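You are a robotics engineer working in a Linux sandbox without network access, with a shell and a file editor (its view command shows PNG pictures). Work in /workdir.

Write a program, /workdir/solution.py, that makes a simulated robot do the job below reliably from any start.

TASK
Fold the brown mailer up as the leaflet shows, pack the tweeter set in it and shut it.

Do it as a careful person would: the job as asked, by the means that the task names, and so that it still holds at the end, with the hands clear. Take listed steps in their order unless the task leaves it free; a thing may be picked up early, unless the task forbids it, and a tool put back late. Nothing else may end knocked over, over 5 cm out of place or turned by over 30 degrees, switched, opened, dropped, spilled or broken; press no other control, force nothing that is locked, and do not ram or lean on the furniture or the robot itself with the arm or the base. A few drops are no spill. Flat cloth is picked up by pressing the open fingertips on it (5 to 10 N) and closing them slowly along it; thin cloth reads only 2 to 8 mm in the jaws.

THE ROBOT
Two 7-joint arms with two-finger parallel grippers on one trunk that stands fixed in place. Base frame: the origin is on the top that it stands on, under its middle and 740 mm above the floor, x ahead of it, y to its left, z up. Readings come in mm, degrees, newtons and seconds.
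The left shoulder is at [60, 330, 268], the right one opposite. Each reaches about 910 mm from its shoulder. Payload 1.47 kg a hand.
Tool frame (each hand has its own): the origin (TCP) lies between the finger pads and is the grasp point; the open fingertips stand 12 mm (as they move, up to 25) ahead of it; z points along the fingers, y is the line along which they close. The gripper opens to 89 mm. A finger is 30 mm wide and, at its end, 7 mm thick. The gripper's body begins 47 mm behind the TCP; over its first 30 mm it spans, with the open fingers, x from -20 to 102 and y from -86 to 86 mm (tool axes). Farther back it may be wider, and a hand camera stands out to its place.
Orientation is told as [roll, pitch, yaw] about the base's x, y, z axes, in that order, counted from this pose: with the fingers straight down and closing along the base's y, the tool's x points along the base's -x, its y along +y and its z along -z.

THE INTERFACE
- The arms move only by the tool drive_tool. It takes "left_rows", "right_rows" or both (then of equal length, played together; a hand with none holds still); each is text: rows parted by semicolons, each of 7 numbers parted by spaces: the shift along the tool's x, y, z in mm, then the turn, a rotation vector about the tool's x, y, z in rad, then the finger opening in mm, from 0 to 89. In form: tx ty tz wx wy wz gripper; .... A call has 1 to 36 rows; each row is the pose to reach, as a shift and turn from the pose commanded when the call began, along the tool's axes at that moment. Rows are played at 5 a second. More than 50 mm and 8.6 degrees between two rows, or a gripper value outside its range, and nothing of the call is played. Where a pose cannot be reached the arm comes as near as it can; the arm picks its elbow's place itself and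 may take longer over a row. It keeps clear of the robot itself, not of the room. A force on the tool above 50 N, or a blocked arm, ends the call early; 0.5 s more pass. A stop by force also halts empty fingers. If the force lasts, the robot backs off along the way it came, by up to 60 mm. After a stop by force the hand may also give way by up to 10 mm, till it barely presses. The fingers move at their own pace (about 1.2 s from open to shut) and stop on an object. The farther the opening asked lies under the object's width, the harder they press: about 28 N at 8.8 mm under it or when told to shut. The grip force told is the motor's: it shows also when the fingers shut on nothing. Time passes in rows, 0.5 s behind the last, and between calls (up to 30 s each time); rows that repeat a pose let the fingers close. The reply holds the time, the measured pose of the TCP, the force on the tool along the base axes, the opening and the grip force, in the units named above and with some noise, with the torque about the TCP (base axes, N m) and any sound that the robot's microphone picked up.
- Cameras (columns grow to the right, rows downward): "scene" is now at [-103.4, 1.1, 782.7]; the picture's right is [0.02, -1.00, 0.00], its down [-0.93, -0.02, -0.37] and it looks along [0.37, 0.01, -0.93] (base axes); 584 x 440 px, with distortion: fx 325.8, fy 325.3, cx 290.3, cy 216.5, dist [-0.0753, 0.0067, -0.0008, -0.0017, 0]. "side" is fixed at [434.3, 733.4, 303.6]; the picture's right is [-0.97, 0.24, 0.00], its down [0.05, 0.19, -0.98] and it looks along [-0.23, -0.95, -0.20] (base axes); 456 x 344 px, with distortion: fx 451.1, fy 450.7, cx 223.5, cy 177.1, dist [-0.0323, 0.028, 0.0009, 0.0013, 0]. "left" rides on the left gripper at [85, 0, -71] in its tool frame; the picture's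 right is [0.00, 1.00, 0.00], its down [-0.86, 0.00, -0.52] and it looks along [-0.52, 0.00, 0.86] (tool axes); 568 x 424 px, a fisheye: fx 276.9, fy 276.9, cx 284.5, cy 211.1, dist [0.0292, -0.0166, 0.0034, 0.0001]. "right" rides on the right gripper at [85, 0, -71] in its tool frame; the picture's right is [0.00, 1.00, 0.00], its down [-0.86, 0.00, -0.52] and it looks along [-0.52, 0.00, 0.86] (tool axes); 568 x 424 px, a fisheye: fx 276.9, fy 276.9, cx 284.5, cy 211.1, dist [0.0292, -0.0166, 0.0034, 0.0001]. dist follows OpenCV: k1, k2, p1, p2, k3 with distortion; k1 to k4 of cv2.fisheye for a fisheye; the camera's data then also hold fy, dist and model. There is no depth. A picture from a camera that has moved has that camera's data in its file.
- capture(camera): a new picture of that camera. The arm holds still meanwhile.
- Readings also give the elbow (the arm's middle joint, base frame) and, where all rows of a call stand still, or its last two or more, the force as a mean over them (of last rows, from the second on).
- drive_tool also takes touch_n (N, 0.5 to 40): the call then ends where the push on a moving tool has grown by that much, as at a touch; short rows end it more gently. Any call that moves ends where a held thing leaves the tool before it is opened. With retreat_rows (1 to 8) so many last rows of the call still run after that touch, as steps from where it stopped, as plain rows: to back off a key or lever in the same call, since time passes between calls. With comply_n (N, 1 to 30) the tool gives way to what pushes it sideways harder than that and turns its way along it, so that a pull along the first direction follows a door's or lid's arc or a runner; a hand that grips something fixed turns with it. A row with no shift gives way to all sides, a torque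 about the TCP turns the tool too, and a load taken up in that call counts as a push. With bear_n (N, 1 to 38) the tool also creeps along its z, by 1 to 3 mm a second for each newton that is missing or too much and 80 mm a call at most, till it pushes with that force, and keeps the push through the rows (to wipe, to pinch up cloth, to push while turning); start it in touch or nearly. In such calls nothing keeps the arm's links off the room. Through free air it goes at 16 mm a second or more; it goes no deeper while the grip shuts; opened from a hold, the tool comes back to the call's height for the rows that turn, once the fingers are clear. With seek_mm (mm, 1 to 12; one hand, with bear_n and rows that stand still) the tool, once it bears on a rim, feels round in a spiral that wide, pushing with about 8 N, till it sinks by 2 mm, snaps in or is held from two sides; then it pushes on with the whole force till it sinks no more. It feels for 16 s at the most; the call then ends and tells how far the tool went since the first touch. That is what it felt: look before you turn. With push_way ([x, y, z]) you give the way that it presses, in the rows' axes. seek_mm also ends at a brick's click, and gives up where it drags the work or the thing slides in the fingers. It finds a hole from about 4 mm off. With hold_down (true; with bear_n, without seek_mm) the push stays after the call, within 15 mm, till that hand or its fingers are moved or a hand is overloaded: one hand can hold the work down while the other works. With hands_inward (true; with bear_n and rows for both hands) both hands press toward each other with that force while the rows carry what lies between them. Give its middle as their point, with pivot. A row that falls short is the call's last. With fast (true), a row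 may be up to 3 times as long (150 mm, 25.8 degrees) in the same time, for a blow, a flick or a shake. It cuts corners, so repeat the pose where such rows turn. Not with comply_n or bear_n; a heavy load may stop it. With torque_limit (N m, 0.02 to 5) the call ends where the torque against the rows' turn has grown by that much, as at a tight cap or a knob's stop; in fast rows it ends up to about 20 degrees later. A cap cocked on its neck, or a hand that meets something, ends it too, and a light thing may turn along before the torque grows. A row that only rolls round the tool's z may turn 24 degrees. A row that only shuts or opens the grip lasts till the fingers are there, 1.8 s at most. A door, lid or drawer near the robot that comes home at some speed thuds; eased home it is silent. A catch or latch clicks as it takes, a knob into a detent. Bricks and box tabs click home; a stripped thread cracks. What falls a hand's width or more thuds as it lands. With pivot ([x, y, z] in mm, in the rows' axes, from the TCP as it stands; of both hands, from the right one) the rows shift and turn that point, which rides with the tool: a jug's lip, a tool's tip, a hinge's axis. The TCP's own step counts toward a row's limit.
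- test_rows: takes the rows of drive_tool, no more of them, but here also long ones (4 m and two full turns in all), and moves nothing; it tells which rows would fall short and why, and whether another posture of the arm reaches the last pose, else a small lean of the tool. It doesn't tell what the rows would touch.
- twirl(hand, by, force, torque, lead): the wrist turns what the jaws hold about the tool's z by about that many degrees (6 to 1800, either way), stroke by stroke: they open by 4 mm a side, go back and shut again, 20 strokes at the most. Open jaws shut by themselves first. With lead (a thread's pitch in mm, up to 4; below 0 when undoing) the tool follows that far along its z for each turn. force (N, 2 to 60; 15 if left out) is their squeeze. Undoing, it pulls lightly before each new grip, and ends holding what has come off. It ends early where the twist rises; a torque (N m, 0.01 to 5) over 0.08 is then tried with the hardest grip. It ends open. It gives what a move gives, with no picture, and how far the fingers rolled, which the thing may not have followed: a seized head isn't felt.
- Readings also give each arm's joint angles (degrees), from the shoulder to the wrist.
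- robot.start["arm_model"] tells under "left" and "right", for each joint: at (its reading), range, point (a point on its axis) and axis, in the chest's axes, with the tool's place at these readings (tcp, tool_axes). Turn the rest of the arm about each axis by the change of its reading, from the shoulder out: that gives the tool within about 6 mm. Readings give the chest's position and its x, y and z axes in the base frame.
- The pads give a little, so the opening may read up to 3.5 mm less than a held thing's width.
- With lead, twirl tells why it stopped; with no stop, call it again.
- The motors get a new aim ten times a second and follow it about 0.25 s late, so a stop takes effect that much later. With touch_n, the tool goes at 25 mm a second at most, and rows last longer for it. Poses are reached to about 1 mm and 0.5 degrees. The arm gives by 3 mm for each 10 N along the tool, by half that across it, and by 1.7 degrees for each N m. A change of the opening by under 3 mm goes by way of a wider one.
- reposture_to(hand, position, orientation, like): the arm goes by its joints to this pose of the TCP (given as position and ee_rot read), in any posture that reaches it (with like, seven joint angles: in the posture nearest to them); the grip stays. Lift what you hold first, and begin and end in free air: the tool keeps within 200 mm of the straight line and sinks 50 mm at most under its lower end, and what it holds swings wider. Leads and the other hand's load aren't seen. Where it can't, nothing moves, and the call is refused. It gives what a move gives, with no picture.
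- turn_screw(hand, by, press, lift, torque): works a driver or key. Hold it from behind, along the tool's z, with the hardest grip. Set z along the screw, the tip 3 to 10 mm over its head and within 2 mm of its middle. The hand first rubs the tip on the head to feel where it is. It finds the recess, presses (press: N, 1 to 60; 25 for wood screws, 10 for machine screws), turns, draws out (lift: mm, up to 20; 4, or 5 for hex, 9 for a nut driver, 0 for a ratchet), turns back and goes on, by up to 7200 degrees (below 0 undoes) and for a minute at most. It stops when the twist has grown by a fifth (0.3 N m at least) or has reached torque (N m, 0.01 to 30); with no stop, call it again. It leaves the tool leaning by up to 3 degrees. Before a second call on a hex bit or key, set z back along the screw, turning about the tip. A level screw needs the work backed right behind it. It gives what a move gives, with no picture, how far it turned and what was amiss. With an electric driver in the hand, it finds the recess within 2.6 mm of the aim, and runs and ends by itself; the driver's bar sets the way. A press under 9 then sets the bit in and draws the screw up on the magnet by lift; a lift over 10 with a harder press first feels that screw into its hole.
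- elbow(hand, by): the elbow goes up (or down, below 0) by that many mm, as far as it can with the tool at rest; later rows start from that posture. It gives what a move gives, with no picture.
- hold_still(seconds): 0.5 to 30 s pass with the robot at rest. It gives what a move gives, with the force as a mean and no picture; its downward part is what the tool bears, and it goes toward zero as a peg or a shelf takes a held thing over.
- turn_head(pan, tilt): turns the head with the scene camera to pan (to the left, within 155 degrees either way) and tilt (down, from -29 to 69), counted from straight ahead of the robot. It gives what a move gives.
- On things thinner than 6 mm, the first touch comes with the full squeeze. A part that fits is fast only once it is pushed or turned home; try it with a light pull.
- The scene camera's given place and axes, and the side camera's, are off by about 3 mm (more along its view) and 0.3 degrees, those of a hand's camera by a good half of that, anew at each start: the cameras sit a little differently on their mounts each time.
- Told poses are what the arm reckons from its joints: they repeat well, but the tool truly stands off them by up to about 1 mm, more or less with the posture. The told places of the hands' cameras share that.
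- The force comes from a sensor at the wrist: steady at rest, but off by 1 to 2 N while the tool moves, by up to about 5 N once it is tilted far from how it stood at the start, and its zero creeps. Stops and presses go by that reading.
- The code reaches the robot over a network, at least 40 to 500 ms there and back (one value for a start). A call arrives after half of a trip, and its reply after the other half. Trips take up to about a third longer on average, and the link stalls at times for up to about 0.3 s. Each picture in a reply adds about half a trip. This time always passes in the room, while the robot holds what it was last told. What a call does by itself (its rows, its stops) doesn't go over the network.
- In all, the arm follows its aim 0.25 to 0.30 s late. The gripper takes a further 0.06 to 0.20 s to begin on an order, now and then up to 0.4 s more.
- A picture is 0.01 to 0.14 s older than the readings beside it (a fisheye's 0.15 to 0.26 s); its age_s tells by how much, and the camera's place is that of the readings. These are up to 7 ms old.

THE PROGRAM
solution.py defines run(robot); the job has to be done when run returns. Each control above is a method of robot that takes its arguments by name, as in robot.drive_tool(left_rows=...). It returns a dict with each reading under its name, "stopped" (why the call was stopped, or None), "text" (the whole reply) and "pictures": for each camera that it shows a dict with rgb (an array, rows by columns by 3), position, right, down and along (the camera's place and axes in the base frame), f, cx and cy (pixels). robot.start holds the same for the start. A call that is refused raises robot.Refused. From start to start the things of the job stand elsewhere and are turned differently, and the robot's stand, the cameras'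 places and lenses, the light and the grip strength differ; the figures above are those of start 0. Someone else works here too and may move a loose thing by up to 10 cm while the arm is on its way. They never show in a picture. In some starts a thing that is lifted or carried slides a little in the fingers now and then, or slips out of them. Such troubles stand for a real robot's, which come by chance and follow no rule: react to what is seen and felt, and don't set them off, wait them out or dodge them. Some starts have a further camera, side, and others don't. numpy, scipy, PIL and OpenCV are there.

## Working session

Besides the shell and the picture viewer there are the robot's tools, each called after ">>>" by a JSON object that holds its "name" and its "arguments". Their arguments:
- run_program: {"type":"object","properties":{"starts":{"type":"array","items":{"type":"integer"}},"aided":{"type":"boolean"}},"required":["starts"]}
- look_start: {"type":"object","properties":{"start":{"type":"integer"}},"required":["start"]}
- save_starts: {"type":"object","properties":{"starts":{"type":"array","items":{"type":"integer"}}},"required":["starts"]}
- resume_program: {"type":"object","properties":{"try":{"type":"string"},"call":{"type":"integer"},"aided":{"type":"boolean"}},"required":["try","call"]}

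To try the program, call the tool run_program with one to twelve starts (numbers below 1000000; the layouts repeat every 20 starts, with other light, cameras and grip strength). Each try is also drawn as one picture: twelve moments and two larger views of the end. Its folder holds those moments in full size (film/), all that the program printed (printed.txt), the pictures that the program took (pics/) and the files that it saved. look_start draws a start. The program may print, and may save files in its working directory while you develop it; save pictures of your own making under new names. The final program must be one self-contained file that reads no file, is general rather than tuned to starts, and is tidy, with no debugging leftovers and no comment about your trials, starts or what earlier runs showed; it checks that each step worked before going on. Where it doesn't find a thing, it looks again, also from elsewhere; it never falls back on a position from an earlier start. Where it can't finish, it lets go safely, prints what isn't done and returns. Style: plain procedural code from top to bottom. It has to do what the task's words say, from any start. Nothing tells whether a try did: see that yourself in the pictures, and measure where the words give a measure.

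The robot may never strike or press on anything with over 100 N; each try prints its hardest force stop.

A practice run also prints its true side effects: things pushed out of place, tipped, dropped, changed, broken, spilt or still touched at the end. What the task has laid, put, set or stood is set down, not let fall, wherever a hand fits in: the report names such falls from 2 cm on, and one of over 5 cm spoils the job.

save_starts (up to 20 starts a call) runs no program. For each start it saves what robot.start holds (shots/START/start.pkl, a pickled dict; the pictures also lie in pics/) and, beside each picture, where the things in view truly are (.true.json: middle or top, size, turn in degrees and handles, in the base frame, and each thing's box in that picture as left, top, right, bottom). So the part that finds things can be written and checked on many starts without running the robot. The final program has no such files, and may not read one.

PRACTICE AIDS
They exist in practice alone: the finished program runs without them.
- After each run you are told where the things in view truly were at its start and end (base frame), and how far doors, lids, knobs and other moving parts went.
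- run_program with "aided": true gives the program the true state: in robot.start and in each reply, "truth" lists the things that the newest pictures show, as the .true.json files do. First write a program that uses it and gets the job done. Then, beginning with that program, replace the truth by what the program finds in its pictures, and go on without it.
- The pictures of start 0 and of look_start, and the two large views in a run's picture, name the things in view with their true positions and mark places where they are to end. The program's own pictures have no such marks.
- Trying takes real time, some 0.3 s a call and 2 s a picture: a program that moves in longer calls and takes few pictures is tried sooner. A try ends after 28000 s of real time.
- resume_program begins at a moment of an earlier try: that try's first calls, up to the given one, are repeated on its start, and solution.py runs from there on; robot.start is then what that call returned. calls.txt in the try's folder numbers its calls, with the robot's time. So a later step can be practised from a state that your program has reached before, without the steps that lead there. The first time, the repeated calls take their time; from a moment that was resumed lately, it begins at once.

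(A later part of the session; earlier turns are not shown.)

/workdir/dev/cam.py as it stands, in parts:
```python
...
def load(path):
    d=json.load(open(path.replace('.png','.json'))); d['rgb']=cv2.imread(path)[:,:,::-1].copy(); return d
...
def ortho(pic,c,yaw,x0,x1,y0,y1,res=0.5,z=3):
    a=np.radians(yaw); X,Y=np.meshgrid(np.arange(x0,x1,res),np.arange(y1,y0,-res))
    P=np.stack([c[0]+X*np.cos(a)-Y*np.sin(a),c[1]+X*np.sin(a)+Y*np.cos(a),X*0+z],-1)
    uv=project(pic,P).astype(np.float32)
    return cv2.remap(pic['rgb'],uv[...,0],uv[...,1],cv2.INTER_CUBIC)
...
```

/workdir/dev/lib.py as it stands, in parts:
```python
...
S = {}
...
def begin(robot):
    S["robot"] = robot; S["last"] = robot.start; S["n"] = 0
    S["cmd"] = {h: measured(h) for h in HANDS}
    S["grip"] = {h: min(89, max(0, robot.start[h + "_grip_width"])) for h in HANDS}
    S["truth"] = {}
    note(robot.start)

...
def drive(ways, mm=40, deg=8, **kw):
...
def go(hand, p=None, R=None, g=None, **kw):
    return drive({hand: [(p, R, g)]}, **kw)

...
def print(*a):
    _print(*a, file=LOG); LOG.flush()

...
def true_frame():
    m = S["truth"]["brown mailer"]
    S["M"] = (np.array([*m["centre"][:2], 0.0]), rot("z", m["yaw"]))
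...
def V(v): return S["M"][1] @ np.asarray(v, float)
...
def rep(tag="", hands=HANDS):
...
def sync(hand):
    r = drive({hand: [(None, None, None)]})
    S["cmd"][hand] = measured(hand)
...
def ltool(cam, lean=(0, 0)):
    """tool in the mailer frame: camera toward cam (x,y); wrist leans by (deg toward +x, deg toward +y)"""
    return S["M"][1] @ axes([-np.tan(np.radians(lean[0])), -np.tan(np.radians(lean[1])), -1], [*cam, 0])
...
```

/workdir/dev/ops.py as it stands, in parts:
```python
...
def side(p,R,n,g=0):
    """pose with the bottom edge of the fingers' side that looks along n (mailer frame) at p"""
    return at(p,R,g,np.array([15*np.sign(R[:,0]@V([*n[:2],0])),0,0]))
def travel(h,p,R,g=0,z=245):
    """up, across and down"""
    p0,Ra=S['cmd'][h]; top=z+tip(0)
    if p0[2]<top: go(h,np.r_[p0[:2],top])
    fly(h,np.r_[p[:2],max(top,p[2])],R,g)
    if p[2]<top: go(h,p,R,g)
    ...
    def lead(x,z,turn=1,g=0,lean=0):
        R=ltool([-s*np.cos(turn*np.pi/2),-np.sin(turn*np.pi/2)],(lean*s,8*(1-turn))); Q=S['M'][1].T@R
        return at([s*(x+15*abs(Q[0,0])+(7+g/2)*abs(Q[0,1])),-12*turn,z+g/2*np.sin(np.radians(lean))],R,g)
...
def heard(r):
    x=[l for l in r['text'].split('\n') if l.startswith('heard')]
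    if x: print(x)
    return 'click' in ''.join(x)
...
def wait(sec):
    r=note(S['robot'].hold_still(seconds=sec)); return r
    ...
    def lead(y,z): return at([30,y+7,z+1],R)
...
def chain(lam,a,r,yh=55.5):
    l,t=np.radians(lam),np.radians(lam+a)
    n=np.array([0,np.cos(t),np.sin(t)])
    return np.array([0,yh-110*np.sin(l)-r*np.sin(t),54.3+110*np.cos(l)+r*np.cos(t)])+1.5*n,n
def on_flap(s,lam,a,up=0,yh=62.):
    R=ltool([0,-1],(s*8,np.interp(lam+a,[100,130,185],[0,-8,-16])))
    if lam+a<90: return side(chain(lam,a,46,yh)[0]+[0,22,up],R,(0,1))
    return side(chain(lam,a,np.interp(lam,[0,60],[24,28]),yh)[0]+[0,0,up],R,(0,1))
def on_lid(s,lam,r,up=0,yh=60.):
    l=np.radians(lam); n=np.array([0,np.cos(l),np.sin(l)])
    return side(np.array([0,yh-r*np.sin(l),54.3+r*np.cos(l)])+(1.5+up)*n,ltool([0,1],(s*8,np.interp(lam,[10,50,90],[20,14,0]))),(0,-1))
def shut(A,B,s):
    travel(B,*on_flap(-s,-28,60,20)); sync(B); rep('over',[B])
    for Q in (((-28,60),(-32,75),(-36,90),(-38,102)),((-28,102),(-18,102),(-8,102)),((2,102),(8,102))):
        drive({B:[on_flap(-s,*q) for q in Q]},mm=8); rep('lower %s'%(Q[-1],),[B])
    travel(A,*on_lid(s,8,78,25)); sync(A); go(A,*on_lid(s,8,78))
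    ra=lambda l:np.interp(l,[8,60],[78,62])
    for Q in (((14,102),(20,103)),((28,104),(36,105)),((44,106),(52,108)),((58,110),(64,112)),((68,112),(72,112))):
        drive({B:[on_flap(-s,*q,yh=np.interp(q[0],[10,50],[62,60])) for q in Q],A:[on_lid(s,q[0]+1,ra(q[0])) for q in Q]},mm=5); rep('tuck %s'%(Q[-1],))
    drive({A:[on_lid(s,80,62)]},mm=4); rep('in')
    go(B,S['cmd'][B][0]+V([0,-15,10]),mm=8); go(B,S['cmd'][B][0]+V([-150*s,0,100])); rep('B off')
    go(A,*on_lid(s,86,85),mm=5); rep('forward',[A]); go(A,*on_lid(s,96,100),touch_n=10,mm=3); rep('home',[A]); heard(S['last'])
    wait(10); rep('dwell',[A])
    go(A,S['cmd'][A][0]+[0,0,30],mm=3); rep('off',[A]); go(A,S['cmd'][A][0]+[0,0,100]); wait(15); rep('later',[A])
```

```bash
cd /workdir && dev/lg . 200
```

```text
#429 over R tip=[-0.6 97.2 211. ] F=[0.7 -0.4 -1.2] | M=[233, -51] -94 FW=90.2 BW=83.4 rbe=89.7 lo=89.5 lt=80.6 li=98.5 ro=89.5 rt=81.1 ri=98 LID=-22.5 lw=96.5 rw=94.1 TF=59.3
#430 lower (-38, 102) R tip=[0.5 96.5 163. ] F=[1.5 -0.2 0.7] | LID=-33.3 TF=100.5
#431 lower (-8, 102) R tip=[1.1 38.4 163.6] F=[1.5 0.1 0.9] | LID=-4 TF=101.4
#432 lower (8, 102) R tip=[0.7 8.2 156.8] F=[1.7 -0.5 1.3] | LID=12 TF=100
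#437 tuck (20, 103) L tip=[0.4 49.8 120.3] F=[0.1 3. 1.2] R tip=[1. -13.9 144.7] F=[2. -2.5 1. ] | LID=27.1 TF=99.2
#438 tuck (36, 105) L tip=[0.5 33.2 106.7] F=[-0.5 1.8 -0.2] R tip=[0.3 -37.1 122.4] F=[0.8 -2.5 1.6] | BW=84.9 LID=42 TF=101.7
#439 tuck (52, 108) L tip=[0.4 24.2 91.2] F=[-0.2 1.2 1.2] R tip=[0.2 -52.6 94. ] F=[-0.2 -2.6 0.4] | M=[235, -51] -94 LID=58.1 TF=101
#440 tuck (64, 112) L tip=[0.8 20. 80.3] F=[-0.8 2.3 2.8] R tip=[0.1 -57.4 71.4] F=[0.1 -1.5 -0.1] | M=[241, -52] -94 BW=85.6 LID=70.5 TF=93.3
 !! off left [4.2 -0.8 8.2] []
#441 tuck (72, 112) L tip=[1. 20.2 80.5] F=[-6.4 4.7 20.3] R tip=[0.2 -61.4 59.3] F=[0.9 -8.2 6.9]
 !! off left [7.5 -2.7 14.5] []
#442 in L tip=[2.6 21.8 80.2] F=[-11.7 6.4 36.2] R tip=[0.2 -61.3 59.2] F=[0.7 -7.8 6.5]
#444 B off L tip=[2.8 21. 78.5] F=[-9.4 6.3 32.5] R tip=[150.3 -72.6 165.4] F=[0.5 -0.5 -1.3] | FW=82.9 LID=72.2 TF=84.4
#445 forward L tip=[0.2 -9. 61.9] F=[0.3 2.3 3.1] | M=[224, -48] -95 BW=91.5 LID=82.6 TF=49.6
#446 home L tip=[1.6 -13.8 59.5] F=[0.5 -0.6 4.5] | M=[220, -50] -95 LID=84.8 TF=35.1
#447 dwell L tip=[0.7 -13.4 59.6] F=[1.1 -0. 4.4] | TF=36.6
#448 off L tip=[0.4 -12.8 89. ] F=[-0.1 0.3 0.4] | LID=63 TF=50.1
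#450 later L tip=[-0.4 -13.8 188.3] F=[0. 0.9 -0.4] | LID=51.7
450 845.0 s hold_still

01:53
```

```bash
cd /workdir && python3 - <<'E'
s=open('dev/ops.py').read()
a=s.index("def on_flap(s,lam,a,up=0,yh=62.):")
s=s[:a]+'''def on_flap(s,lam,a,up=0,yh=62.):
    R=ltool([0,-1],(s*10,np.interp(lam+a,[100,130,185],[0,-8,-16]))); dx=[s*5,0,0]
    if lam+a<90: return side(chain(lam,a,46,yh)[0]+[0,22,up]+dx,R,(0,1))
    return side(chain(lam,a,np.interp(lam,[0,45,72],[24,32,25]),yh)[0]+[0,0,up]+dx,R,(0,1))
def on_lid(s,lam,r,up=0,yh=60.):
    l=np.radians(lam); n=np.array([0,np.cos(l),np.sin(l)])
    return side(np.array([s*5,yh-r*np.sin(l),54.3+r*np.cos(l)])+(1.5+up)*n,ltool([0,1],(s*10,np.interp(lam,[10,50,85],[20,14,0]))),(0,-1))
def shut(A,B,s,skip=False):
    if not skip:
        travel(B,*on_flap(-s,-28,60,20)); sync(B); rep('over',[B])
        for Q in (((-28,60),(-32,75),(-36,90),(-38,102)),((-28,102),(-18,102),(-8,102)),((2,102),(8,102))):
            drive({B:[on_flap(-s,*q) for q in Q]},mm=8); rep('lower %s'%(Q[-1],),[B])
    travel(A,*on_lid(s,8,78,25)); sync(A); go(A,*on_lid(s,8,78))
    ra=lambda l:np.interp(l,[8,20,48,72],[78,70,38,40]); lead=lambda l:np.interp(l,[20,50],[0,3])
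    for Q in (((14,102),(20,103)),((28,104),(36,106)),((44,109),(52,114)),((58,117),(64,118)),((68,118),(72,118))):
        r=drive({B:[on_flap(-s,*q,yh=np.interp(q[0],[10,50],[62,60])) for q in Q],A:[on_lid(s,q[0]+lead(q[0]),ra(q[0])) for q in Q]},mm=4,touch_n=14); rep('tuck %s'%(Q[-1],))
        if r['stopped']: return
    drive({A:[on_lid(s,82,40)]},mm=3); rep('in')
    go(B,S['cmd'][B][0]+V([0,-15,10]),mm=8); go(B,S['cmd'][B][0]+V([-150*s,0,100])); rep('B off')
    for l in (88,94,100):
        go(A,*on_lid(s,l,40),mm=2); rep('home',[A]); heard(S['last'])
    wait(10); rep('dwell',[A])
    go(A,S['cmd'][A][0]+[0,0,30],mm=3); rep('off',[A]); go(A,S['cmd'][A][0]+[0,0,100]); wait(15); rep('later',[A])
'''
open('dev/ops.py','w').write(s)
E
cat > solution.py <<'E'
import sys; sys.path.insert(0,'/workdir/dev')
from ops import *
from lib import print
def run(robot):
    begin(robot); true_frame(); S['grip']['right']=0; S['grip']['left']=0
    go('left',S['cmd']['left'][0]+[80,220,0],g=0)
    shut('left','right',-1)
E
```

```text
(no output)
```

>>> {"name": "resume_program", "arguments": {"try": "047_start7", "call": 425, "aided": true}}

```text
start 7: the program ran to its end; ended at 846 s after 26 calls; force stops 0; side effects: none; picture: runs/051_start7/film.png
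truly, at the start (base frame, mm): brown mailer middle [246.0, -151.0, 2.0], turned 79.0 degrees; tweeter set middle [205.0, 242.0, 19.0], turned 65.0 degrees; brown mailer inside top [242.0, -150.0, 3.0], turned 79.0 degrees; brown mailer right inner wall middle [280.0, 30.0, 2.0], turned to 0.0 degrees (shut 90.0, open 0.0); brown mailer left front ear middle [305.0, -283.0, 2.0], turned to -0.0 degrees (shut 90.0, open 0.0); brown mailer right wall top middle [275.0, 1.0, 2.0], turned to 0.0 degrees (shut 90.0, open 0.0); brown mailer right front ear middle [349.0, -48.0, 2.0], turned to -0.0 degrees (shut 90.0, open 0.0); brown mailer right outer wall middle [269.0, -28.0, 2.0], turned to -0.0 degrees (shut 90.0, open 0.0); brown mailer front wall middle [328.0, -166.0, 2.0], turned to 0.0 degrees (shut 90.0, open 0.0); brown mailer left wall top middle [218.0, -303.0, 2.0], turned to 0.0 degrees (shut 90.0, open 0.0); brown mailer left outer wall middle [224.0, -274.0, 2.0], turned to -0.0 degrees (shut 90.0, open 0.0); brown mailer left inner wall middle [213.0, -332.0, 2.0], turned to 0.0 degrees (shut 90.0, open 0.0); brown mailer right back ear middle [188.0, -18.0, 2.0], turned to 0.0 degrees (shut 90.0, open 0.0); brown mailer left back ear middle [144.0, -254.0, 2.0], turned to 0.0 degrees (shut 90.0, open 0.0); brown mailer right lid wing middle [103.0, -16.0, 2.0], turned to 0.0 degrees (shut 90.0, open 0.0); brown mailer back wall middle [165.0, -136.0, 2.0], turned to -0.0 degrees (shut 90.0, open 0.0)
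truly, at the end (base frame, mm): brown mailer middle [234.0, -52.0, 2.0], turned -93.0 degrees; tweeter set middle [227.0, -55.0, 22.0], turned -94.0 degrees; brown mailer inside top [237.0, -53.0, 3.0], turned -93.0 degrees; brown mailer lid middle [239.0, -53.0, 52.0], turned to 96.2 degrees (shut 90.0, open 0.0); brown mailer right wall top middle [228.0, -147.0, 55.0], turned to 81.2 degrees (shut 90.0, open 0.0); brown mailer left wall top middle [239.0, 43.0, 55.0], turned to 80.7 degrees (shut 90.0, open 0.0); brown mailer back wall middle [292.0, -56.0, 28.0], turned to 86.2 degrees (shut 90.0, open 0.0); brown mailer left lid wing middle [243.0, 32.0, 33.0], turned to 96.4 degrees (shut 90.0, open 0.0); brown mailer right outer wall middle [228.0, -151.0, 28.0], turned to 89.5 degrees (shut 90.0, open 0.0); brown mailer right inner wall middle [228.0, -144.0, 30.0], turned to 98.0 degrees (shut 90.0, open 0.0); brown mailer right lid wing middle [233.0, -138.0, 33.0], turned to 94.1 degrees (shut 90.0, open 0.0); brown mailer left inner wall middle [239.0, 39.0, 30.0], turned to 98.5 degrees (shut 90.0, open 0.0); brown mailer tuck flap middle [182.0, -49.0, 27.0], turned to 82.7 degrees (shut 90.0, open 0.0); brown mailer front wall middle [177.0, -49.0, 28.0], turned to 90.1 degrees (shut 90.0, open 0.0); brown mailer left outer wall middle [239.0, 46.0, 28.0], turned to 89.5 degrees (shut 90.0, open 0.0); brown mailer right back ear middle [261.0, -149.0, 28.0], turned to 89.5 degrees (shut 90.0, open 0.0)
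truly, parts that move: brown mailer right inner wall turns from 90 (shut) to 0 (open) degrees: 0 at the start, 0 to 98 on the way, 98 at the end; brown mailer left front ear turns from 90 (shut) to 0 (open) degrees: -0 at the start, -0 to -0 on the way, -0 at the end; brown mailer right wall top turns from 90 (shut) to 0 (open) degrees: 0 at the start, 0 to 81.2 on the way, 81.2 at the end; brown mailer right front ear turns from 90 (shut) to 0 (open) degrees: -0 at the start, -0 to -0 on the way, -0 at the end; brown mailer right outer wall turns from 90 (shut) to 0 (open) degrees: -0 at the start, -0 to 89.5 on the way, 89.5 at the end; brown mailer front wall turns from 90 (shut) to 0 (open) degrees: 0 at the start, 0 to 90.2 on the way, 90.1 at the end; brown mailer left wall top turns from 90 (shut) to 0 (open) degrees: 0 at the start, 0 to 80.7 on the way, 80.7 at the end; brown mailer left outer wall turns from 90 (shut) to 0 (open) degrees: -0 at the start, -0 to 89.5 on the way, 89.5 at the end
```

```bash
cd /workdir && dev/lg . 200
```

```text
#429 over R tip=[4.8 97.3 211.1] F=[0.8 -0.3 -1.3] | M=[233, -51] -94 FW=90.2 BW=83.4 rbe=89.7 lo=89.5 lt=80.6 li=98.5 ro=89.5 rt=81.1 ri=98 LID=-22.5 lw=96.5 rw=94.1 TF=59.3
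#430 lower (-38, 102) R tip=[5.2 95.4 163.5] F=[1.1 -0.5 1.1] | LID=-32.8 TF=100.3
#431 lower (-8, 102) R tip=[5.2 37.9 164.2] F=[2.4 -0. 1.4] | LID=-3.7
#432 lower (8, 102) R tip=[5.4 6.4 156. ] F=[-0.2 -0.8 1.1] | LID=13
#437 tuck (20, 103) L tip=[-3.8 51.8 116.1] F=[-0.2 0.7 -0.6] R tip=[4.8 -15.6 143.6] F=[0.7 -0.5 1.9] | LID=27.3 TF=99.1
#438 tuck (36, 106) L tip=[-4. 44.8 92.6] F=[-0.3 1. 0.1] R tip=[4.8 -39.3 119.5] F=[0.5 -2. 2. ] | BW=84.9 LID=41.3 TF=102.7
#439 tuck (52, 114) L tip=[-3.8 44.5 76.3] F=[0.8 1.9 1.9] R tip=[4.8 -51.5 90.9] F=[-0.2 -2.7 0.8] | LID=56.4 TF=108.7
#440 tuck (64, 118) L tip=[-3.4 41. 71.4] F=[1.2 3.2 3.6] R tip=[5.6 -56.1 71.9] F=[0.1 -3.5 -1. ] | M=[233, -52] -93 LID=66.7 TF=110.1
#441 tuck (72, 118) L tip=[-3.7 39. 67.7] F=[0.1 3.2 6.1] R tip=[5.3 -58.2 59.6] F=[0.9 -3.5 -1.2] | LID=73.4 TF=109.6
#442 in L tip=[-3.5 37.9 65.4] F=[-1. 3.4 10.4] R tip=[5.4 -58.8 58.7] F=[0.6 -4.4 -1. ] | BW=85.4 LID=77.6
#444 B off L tip=[-3.7 36.1 62.6] F=[0.2 2. 4.2] R tip=[154.2 -72. 170.1] F=[0.9 -0.5 -1.6] | BW=86.3 LID=81.5 TF=94.5
#445 home L tip=[-3.9 35.2 59. ] F=[1.1 0.9 4.1] | LID=87.3 TF=90.9
#446 home L tip=[-4. 34.8 55. ] F=[-0.7 0.3 5. ] | LID=93.2 TF=85.8
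#447 home L tip=[-3.7 35. 53.6] F=[-3.6 -2.8 12.6] | LID=96.2 TF=82.7
#448 dwell L tip=[-3.1 35.5 53.6] F=[-2.6 -1.7 12.1]
#449 off L tip=[-4.2 35.3 79. ] F=[-0. 0.4 -0.5] | M=[234, -52] -93
#451 later L tip=[-5. 35. 179.1] F=[-0.1 0.7 -0.2]
451 845.9 s hold_still

01:57
```

```bash
cd /workdir && for r in 003 004 005 006 007; do d=$(ls -d runs/${r}_*|head -1); echo "== $d"; tail -n +1 $d/solution.py | grep -v "^import\|^from" | tail -14 | cut -c1-170; (cat $d/log.txt 2>/dev/null || cat $d/printed.txt) | cut -c1-170 | tail -9; done 2>&1 | head -130
```

```text
== runs/003_start4
def run(robot):
    begin(robot)
    print(robot.start.keys()); print(robot.start['truth'])
    print([m for m in dir(robot) if not m.startswith('_')])
    r=drive({'left':[([330,120,300],down(-90),89)], 'right':[([330,-170,250],down(0),0)]})
    print(r.keys()); print(r['text']); print(r['pictures'].keys())
    r=robot.capture(camera='right'); print(r.keys(), r['text'])
    r=drive({'left':[([330,200,300],down(-90),89)], 'right':[([330,-170,130],down(0),89)]})
    snap('right')
    go('right',[250,-170,130]); snap('right')
    go('right',[330,-80,130]); snap('right')
    go('right',[330,-250,130]); snap('right')
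    print(robot.test_rows(right_rows='0 0 -30 0 0 0 89; 200 0 -30 0 0 0 89;300 0 -30 0 0 0 89'))
right_joint angles: [-41.6, -60.8, 50.7, 138.8, 42.3, 89.5, 168.8]
right_elbow: [-92.0, -140.9, 440.0]
left joints allow a turn about the tool's z of: [20.0, -360.0]
right joints allow a turn about the tool's z of: [10.0, -360.0]
chest position: [0.1, -0.1, 268.0]
chest axes: [[1.0, 0.0, 0.0], [0.0, 1.0, 0.0], [0.0, 0.0, 1.0]]
dict_keys([])
dict_keys(['stopped', 'text', 'taken', 'truth', 'pictures']) taken
{'stopped': None, 'text': "right hand would fall short: row 2, 3 (row 2: the arm would meet the robot's body; short by 110.0 mm and 0.0 degrees; no clear posture reaches 
== runs/004_start17
    go('right',*at([-50,-123,-5],Rr),touch_n=2,mm=1); rep('touch')
    z=Loc(measured('right')[0])[2]-tip(0)
    go('right',*at([-50,-123,z+1],Rr)); rep('up')
    go('right',*at([-50,-108,z+1],Rr),touch_n=3,mm=1); rep('push')
    snap('side'); snap('left'); snap('right')
    y=Loc(measured('right')[0])[1]
    r0=-56.5-(y+7)
    for a in (5,10,15,20,30,45,60,75,90):
        t=np.radians(a)
        go('right',*at([-50,-56.5-7-r0*np.cos(t),z+1+min(r0*np.sin(t),35)],Rr),mm=3); rep('arc %d'%a)
    snap('side'); snap('left'); snap('right')
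    go('right',*at([-50,-123,35],Rr),mm=10); rep('back')
    note(robot.hold_still(seconds=5)); rep('wait')
    go('right',*at([-50,-123,35],Rr),mm=10); snap('right'); rep('back')
 arc 20  L tip=[58.2  8.7  6.8] F=[2.7 0.7 9.6] R tip=[ -50.7 -113.6   18.2] F=[-0.8  0.  -0.8] | M=[241.0, -23.0, 2.0] 84 tilt0  | 
 arc 30  L tip=[58.1  8.7  6.8] F=[2.8 0.6 9.7] R tip=[ -50.5 -110.3   26.3] F=[-0.9 -0.3 -0.5] | M=[241.0, -23.0, 2.0] 84 tilt0  | 
 arc 45  L tip=[58.1  8.7  6.8] F=[2.9 0.6 9.6] R tip=[ -49.8 -101.2   35. ] F=[-0.2 -0.1 -0.5] | M=[241.0, -23.0, 2.0] 84 tilt0  | 
 arc 60  L tip=[58.1  8.7  6.8] F=[2.8 0.5 9.4] R tip=[-49.6 -90.7  35.3] F=[-0.5 -0.8 -0.5] | M=[241.0, -23.0, 2.0] 84 tilt0  | 
 arc 75  L tip=[58.1  8.7  6.8] F=[2.7 0.8 9.5] R tip=[-50.5 -77.6  35.3] F=[-0.6 -0.3 -0.1] | M=[241.0, -23.0, 2.0] 84 tilt0  | 
 arc 90  L tip=[58.   8.7  6.8] F=[2.9 0.7 9.3] R tip=[-49.7 -63.2  35. ] F=[-0.9 -0.3 -0.3] | M=[241.0, -23.0, 2.0] 84 tilt0  | 
 back  L tip=[58.   8.7  6.8] F=[2.4 0.9 9.4] R tip=[ -50.9 -123.9   33.2] F=[-0.8 -0.3 -0.1] | M=[241.0, -23.0, 2.0] 84 tilt0  | 
 wait  L tip=[58.   8.7  6.8] F=[1.8 0.6 9.2] R tip=[ -50.9 -123.6   33.2] F=[-0.4 -0.1 -0.3] | M=[241.0, -23.0, 2.0] 84 tilt0  | 
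 back  L tip=[58.   8.6  6.8] F=[1.7 0.7 9.4] R tip=[ -50.9 -123.6   33.2] F=[-0.3 -0.  -0.1] | M=[241.0, -23.0, 2.0] 84 tilt0  | 
== runs/005_start17
    go('right',*at([-50,-125,25],R,g,off)); rep('back',H)
def run(robot):
    begin(robot); true_frame()
    Rl=tool([-0.3,-0.25,-1],[0,-1,0]); Rr=tool([0,0,-1],[-1,0,0])
    drive({'left':[(None,None,0)]*3,'right':[(None,None,0)]*3})
    repose('left',*at([60,10,200],Rl)[:2])
    repose('right',*at([-50,-130,200],Rr)[:2])
    hold('left',[60,10,5],Rl,15); rep('hold'); true_frame()
    sy=np.sign((Rr[:,1]@V([0,1,0])))
    trial('closed vertical',Rr,0,[0,7*sy,0],0.5,6)
    trial('closed tilt 20',tool([0,0.36,-1],[-1,0,0]),0,[0,-7*sy,0]+np.array([0,0,0]),0.3,6) if 0 else None
    trial('pad, open 40',tool([0,0.17,-1],[-1,0,0]),40,[0,-20*sy,0],0.3,6)
    trial('closed lean over',tool([0,-0.1,-1],[-1,0,0]),0,[0,7*sy,0],0.3,6)
    trial('wedge 60',tool([0,1.7,-1],[-1,0,0]),0,[0,0,3],0.0,6)
 y -104  R tip=[ -50.  -106.6    7.3] F=[ 0.1 -0.1 -0.9] | M=[233.0, -22.0, 2.0] 81 tilt0  | 
 y -103  R tip=[ -50.3 -105.7    7.2] F=[-0.1 -0.1 -0.8] | M=[233.0, -22.0, 2.0] 81 tilt0  | 
 arc 2  R tip=[ -49.2 -105.5    8.2] F=[-0.1 -0.2 -0.8] | M=[233.0, -22.0, 2.0] 81 tilt0  | 
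 arc 4  R tip=[ -49.1 -105.8   10.2] F=[-0.   0.2 -0.6] | M=[233.0, -22.0, 2.0] 81 tilt0  | 
 arc 7  R tip=[ -49.3 -105.1   12.2] F=[ 0.2 -0.1 -0.8] | M=[233.0, -22.0, 2.0] 81 tilt0  | 
 arc 10  R tip=[ -49.5 -104.9   14.5] F=[-0.2 -0.3 -0.5] | M=[233.0, -22.0, 2.0] 81 tilt0  | 
 arc 15  R tip=[ -49.9 -103.8   19.2] F=[ 0.1 -0.1 -0.7] | M=[233.0, -22.0, 2.0] 81 tilt0  | 
 arc 20  R tip=[ -49.9 -102.9   22.3] F=[ 0.  -0.1 -0.5] | M=[233.0, -22.0, 2.0] 81 tilt0  | 
 back  R tip=[ -49.8 -127.1   26.3] F=[ 0.2 -0.1 -0.5] | M=[233.0, -22.0, 2.0] 81 tilt0  | 
== runs/006_start4
    hold('right',[-40,25,5],Rr,20,80); rep('hold'); true_frame()
    Rl=tool([0,1,-0.45],[0,0,1])
    off=[15,0,0]   # upper corner of the fingertips
    repose('left',*at([70,-140,120],Rl,0,off)[:2])
    go('left',*at([70,-125,-6],Rl,0,off)); still(); rep('below',H)
    go('left',*at([70,-103,-6],Rl,0,off),mm=5); still(); rep('under',H)
    def to(a,r=45):
        t=np.radians(a)
        go('left',*at([70,-56.5-r*np.cos(t)-1.5*np.sin(t),1.5+r*np.sin(t)-1.5*np.cos(t)],Rl,0,off),mm=5); still(); rep('a=%g'%a,H)
    for a in (2,5,10,15,20,30,20,15,10,5,0,15,30,45): to(a)
    snap('side'); snap('left'); snap('right')
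    for a in (60,45,35,25,15,30,45,60,75,90,75,60,50,40,30): to(a)
    note(robot.hold_still(seconds=10)); still(); rep('wait',H)
    snap('side'); snap('left'); snap('right')
repose right [ 45.7 -63.6   0.4 173.1 -12.6  63.1  60.9] [ 44.  -63.8   2.2 173.3 -10.8  62.7  59.4] [0.4 0.3 0.2] None
  stopped: stopped in row 10 (right hand): the force on the tool change
 hold  L tip=[ 203.2 -150.8  289. ] F=[ 0.  -0.1  0. ] R tip=[-39.1  24.9   6.5] F=[-1.3  1.7 16.7] | M=[279.0, -168.0, 2.0] 80 tilt0  | 
== runs/007_start4
    print(natural('left',*at([120,-140,150],Rl,0,off)[:2]))
    for RR in (tool([-0.2,0.3,-1],[0,-1,0]),):
        repose('left',*at([200,-140,200],RR,0,off)[:2])
    go('left',*at([120,-140,120],Rl,0,off)); print(joints('left'))
    go('left',*at([70,-125,-6],Rl,0,off)); still(); rep('below',H)
    go('left',*at([70,-103,-6],Rl,0,off),mm=5); still(); rep('under',H)
    def to(a,r=45):
        t=np.radians(a)
        go('left',*at([70,-56.5-r*np.cos(t)-1.5*np.sin(t),1.5+r*np.sin(t)-1.5*np.cos(t)],Rl,0,off),mm=5); still(); rep('a=%g'%a,H)
    for a in (2,5,10,15,20,30,20,15,10,5,0,15,30,45): to(a)
    snap('side'); snap('left'); snap('right')
    for a in (60,45,35,25,15,30,45,60,75,90,75,60,50,40,30): to(a)
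    note(robot.hold_still(seconds=10)); still(); rep('wait',H)
    snap('side'); snap('left'); snap('right')
 a=60  L tip=[ 73.9 -86.5  24.8] F=[ 3.3 -2.1 -3.4] | M=[278.0, -166.0, 2.0] 81 tilt0 FW=56.8 lbe=0.7 lo=0.8 lw=0.5 | 
 a=75  L tip=[ 73.9 -75.7  31.1] F=[ 3.1 -2.5 -2.9] | M=[277.0, -166.0, 2.0] 82 tilt0 FW=69.7 lbe=0.7 lo=0.8 lw=0.5 | 
 a=90  L tip=[ 73.4 -65.1  33.9] F=[ 2.6 -3.2 -0.2] | M=[276.0, -165.0, 2.0] 82 tilt0 FW=82.8 lbe=0.7 lo=0.8 lw=0.5 | 
 a=75  L tip=[ 73.3 -75.5  31.1] F=[ 0.8 -1.6  1.2] | M=[276.0, -165.0, 2.0] 82 tilt0 FW=69.9 lbe=0.7 lo=0.8 lw=0.5 | 
 a=60  L tip=[ 73.4 -86.   26.3] F=[ 1.3  0.2 -0.4] | M=[276.0, -166.0, 2.0] 82 tilt0 FW=56.3 lbe=0.7 lo=0.8 lw=0.5 | 
 a=50  L tip=[ 73.2 -91.8  21.6] F=[1.3 0.5 0.2] | M=[276.0, -166.0, 2.0] 82 tilt0 FW=47.4 lbe=0.7 lo=0.7 lw=0.5 | 
 a=40  L tip=[ 73.  -97.1  15.6] F=[1.4 0.6 0.8] | M=[276.0, -166.0, 2.0] 82 tilt0 FW=42.9 lbe=0.7 lo=0.7 lw=0.5 | 
 a=30  L tip=[  72.8 -102.     9.1] F=[1.4 0.6 0.9] | M=[276.0, -166.0, 2.0] 82 tilt0 FW=42.9 lbe=0.7 lo=0.7 lw=0.5 | 
 wait  L tip=[  72.8 -102.     9.1] F=[1.3 0.6 0.9] | M=[276.0, -166.0, 2.0] 82 tilt0 FW=42.8 lbe=0.7 lo=0.7 lw=0.5 | 
```

```bash
cd /workdir && cat > dev/top.py <<'E'
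import sys; sys.path.insert(0,'/workdir/dev')
from cam import *; import geo, pickle
ims=[]
for s in map(int,sys.argv[1:]):
    p=load('shots/%d/pics/000_scene.png'%s)
    im=ortho(p,(0,0),-90,-480,480,-330,520,res=2,z=0)
    im=np.clip(im*1.3,0,255).astype(np.uint8)
    st=pickle.load(open('shots/%d/start.pkl'%s,'rb'))
    cv2.putText(im,'%d'%s,(5,20),0,0.7,(255,255,0),2)
    for y in (-330,0,330): cv2.circle(im,(int((480-y)/2),int((520-(60 if y else 0))/2)),31 if y else 25,(255,0,0),1)
    ims.append(im)
while len(ims)%3: ims.append(ims[0]*0)
cv2.imwrite('v.png',np.vstack([np.hstack(ims[i:i+3]) for i in range(0,len(ims),3)])[:,:,::-1])
E
python3 dev/top.py 0 5 14 17 15 19; cat dev/kin.py | head -60; python3 -c "
import pickle
for s in range(20):
    st=pickle.load(open('shots/%d/start.pkl'%s,'rb')); print(s,st['left_position'],st['right_position'],st['head pan, tilt'],list(st['pictures']))"
```

```text
import numpy as np
from scipy.spatial.transform import Rotation as Rot
LO = np.array([-175, -116, -175, -3, -175, -95, -175.0])
HI = np.array([175, 118, 175, 181, 175, 178, 175.0])
LINKS = np.array([[0, 0, 0], [0, 0, 0], [0, 0, 293], [52.5, 0, 0], [-77.5, 0, 342.5], [0, 0, 0], [-76, 0, 97], [0, 0, 149.8]], float)
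def fk(hand, q):
    s = -1.0 if hand == "left" else 1.0
    p = np.array([60.0, -330.0 * s, 268.0]); R = np.eye(3)
    pts = np.zeros((7, 3)); axs = np.zeros((7, 3)); frames=[]
    for j, a in enumerate(np.radians(q)):
        p = p + R @ LINKS[j]
        pts[j] = p
        if j % 2 == 0:
            c, n = np.cos(a * s), np.sin(a * s)
            axs[j] = R[:, 2] * s
            R = R @ np.array([[c, -n, 0], [n, c, 0], [0, 0, 1]])
        else:
            c, n = np.cos(a), np.sin(a)
            axs[j] = R[:, 1]
            R = R @ np.array([[c, 0, n], [0, 1, 0], [-n, 0, c]])
        frames.append(R)
    return p + R @ LINKS[7], R * [-1, -1, 1], pts, axs, frames
def ik(hand, p, R, q0, pull=0.3, iters=60):
    q = np.array(q0, float)
    for it in range(iters):
        p1, R1, pts, axs, _ = fk(hand, q)
        e = np.r_[(p - p1) / 300, Rot.from_matrix(R @ R1.T).as_rotvec()]
        J = np.vstack([np.cross(axs, p1 - pts).T / 300, axs.T])
        Ji = J.T @ np.linalg.inv(J @ J.T + 1e-4 * np.eye(6))
        u = (q - (LO + HI) / 2) / ((HI - LO) / 2)
        g = -np.radians(q) * [0, 0, 1, 0, 0.3, 0, 0] - 3 * u ** 9
        dq = Ji @ e + (np.eye(7) - Ji @ J) @ g * (pull if it < iters - 8 else 0)
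        dq *= min(1, 0.35 / (np.abs(dq).max() + 1e-9))
        q = np.clip(q + np.degrees(dq), LO + 1, HI - 1)
        if np.abs(dq).max() < 2e-4 and np.abs(e).max() < 1e-3: break
    return q, float(np.linalg.norm(e))
def natural(hand, p, R):
    s = -1.0 if hand == "left" else 1.0
    w = p - R[:, 2] * 247
    az = np.degrees(np.arctan2(w[1] + 330 * s, w[0] - 60)) * s
    best = None
    for q7 in (-120, 0, 120):
        q, e = ik(hand, p, R, [az, -15, 0, 125, 0, 70, q7])
        u = (q - (LO + HI) / 2) / ((HI - LO) / 2)
        c = e * 1000 + (q[2] / 90) ** 2 + 0.3 * (q[4] / 90) ** 2 + (u ** 8).sum()
        if best is None or c < best[0]: best = (c, q, e)
    return best[1], best[2]
0 [461.7, -26.6, 295.7] [456.8, -371.9, 299.7] [1.1, 68.2] ['scene', 'right', 'left', 'side']Traceback (most recent call last):
  File "<string>", line 4, in <module>
    st=pickle.load(open('shots/%d/start.pkl'%s,'rb')); print(s,st['left_position'],st['right_position'],st['head pan, tilt'],list(st['pictures']))
                                                                                                        ~~^^^^^^^^^^^^^^^^^^
KeyError: 'head pan, tilt'
```

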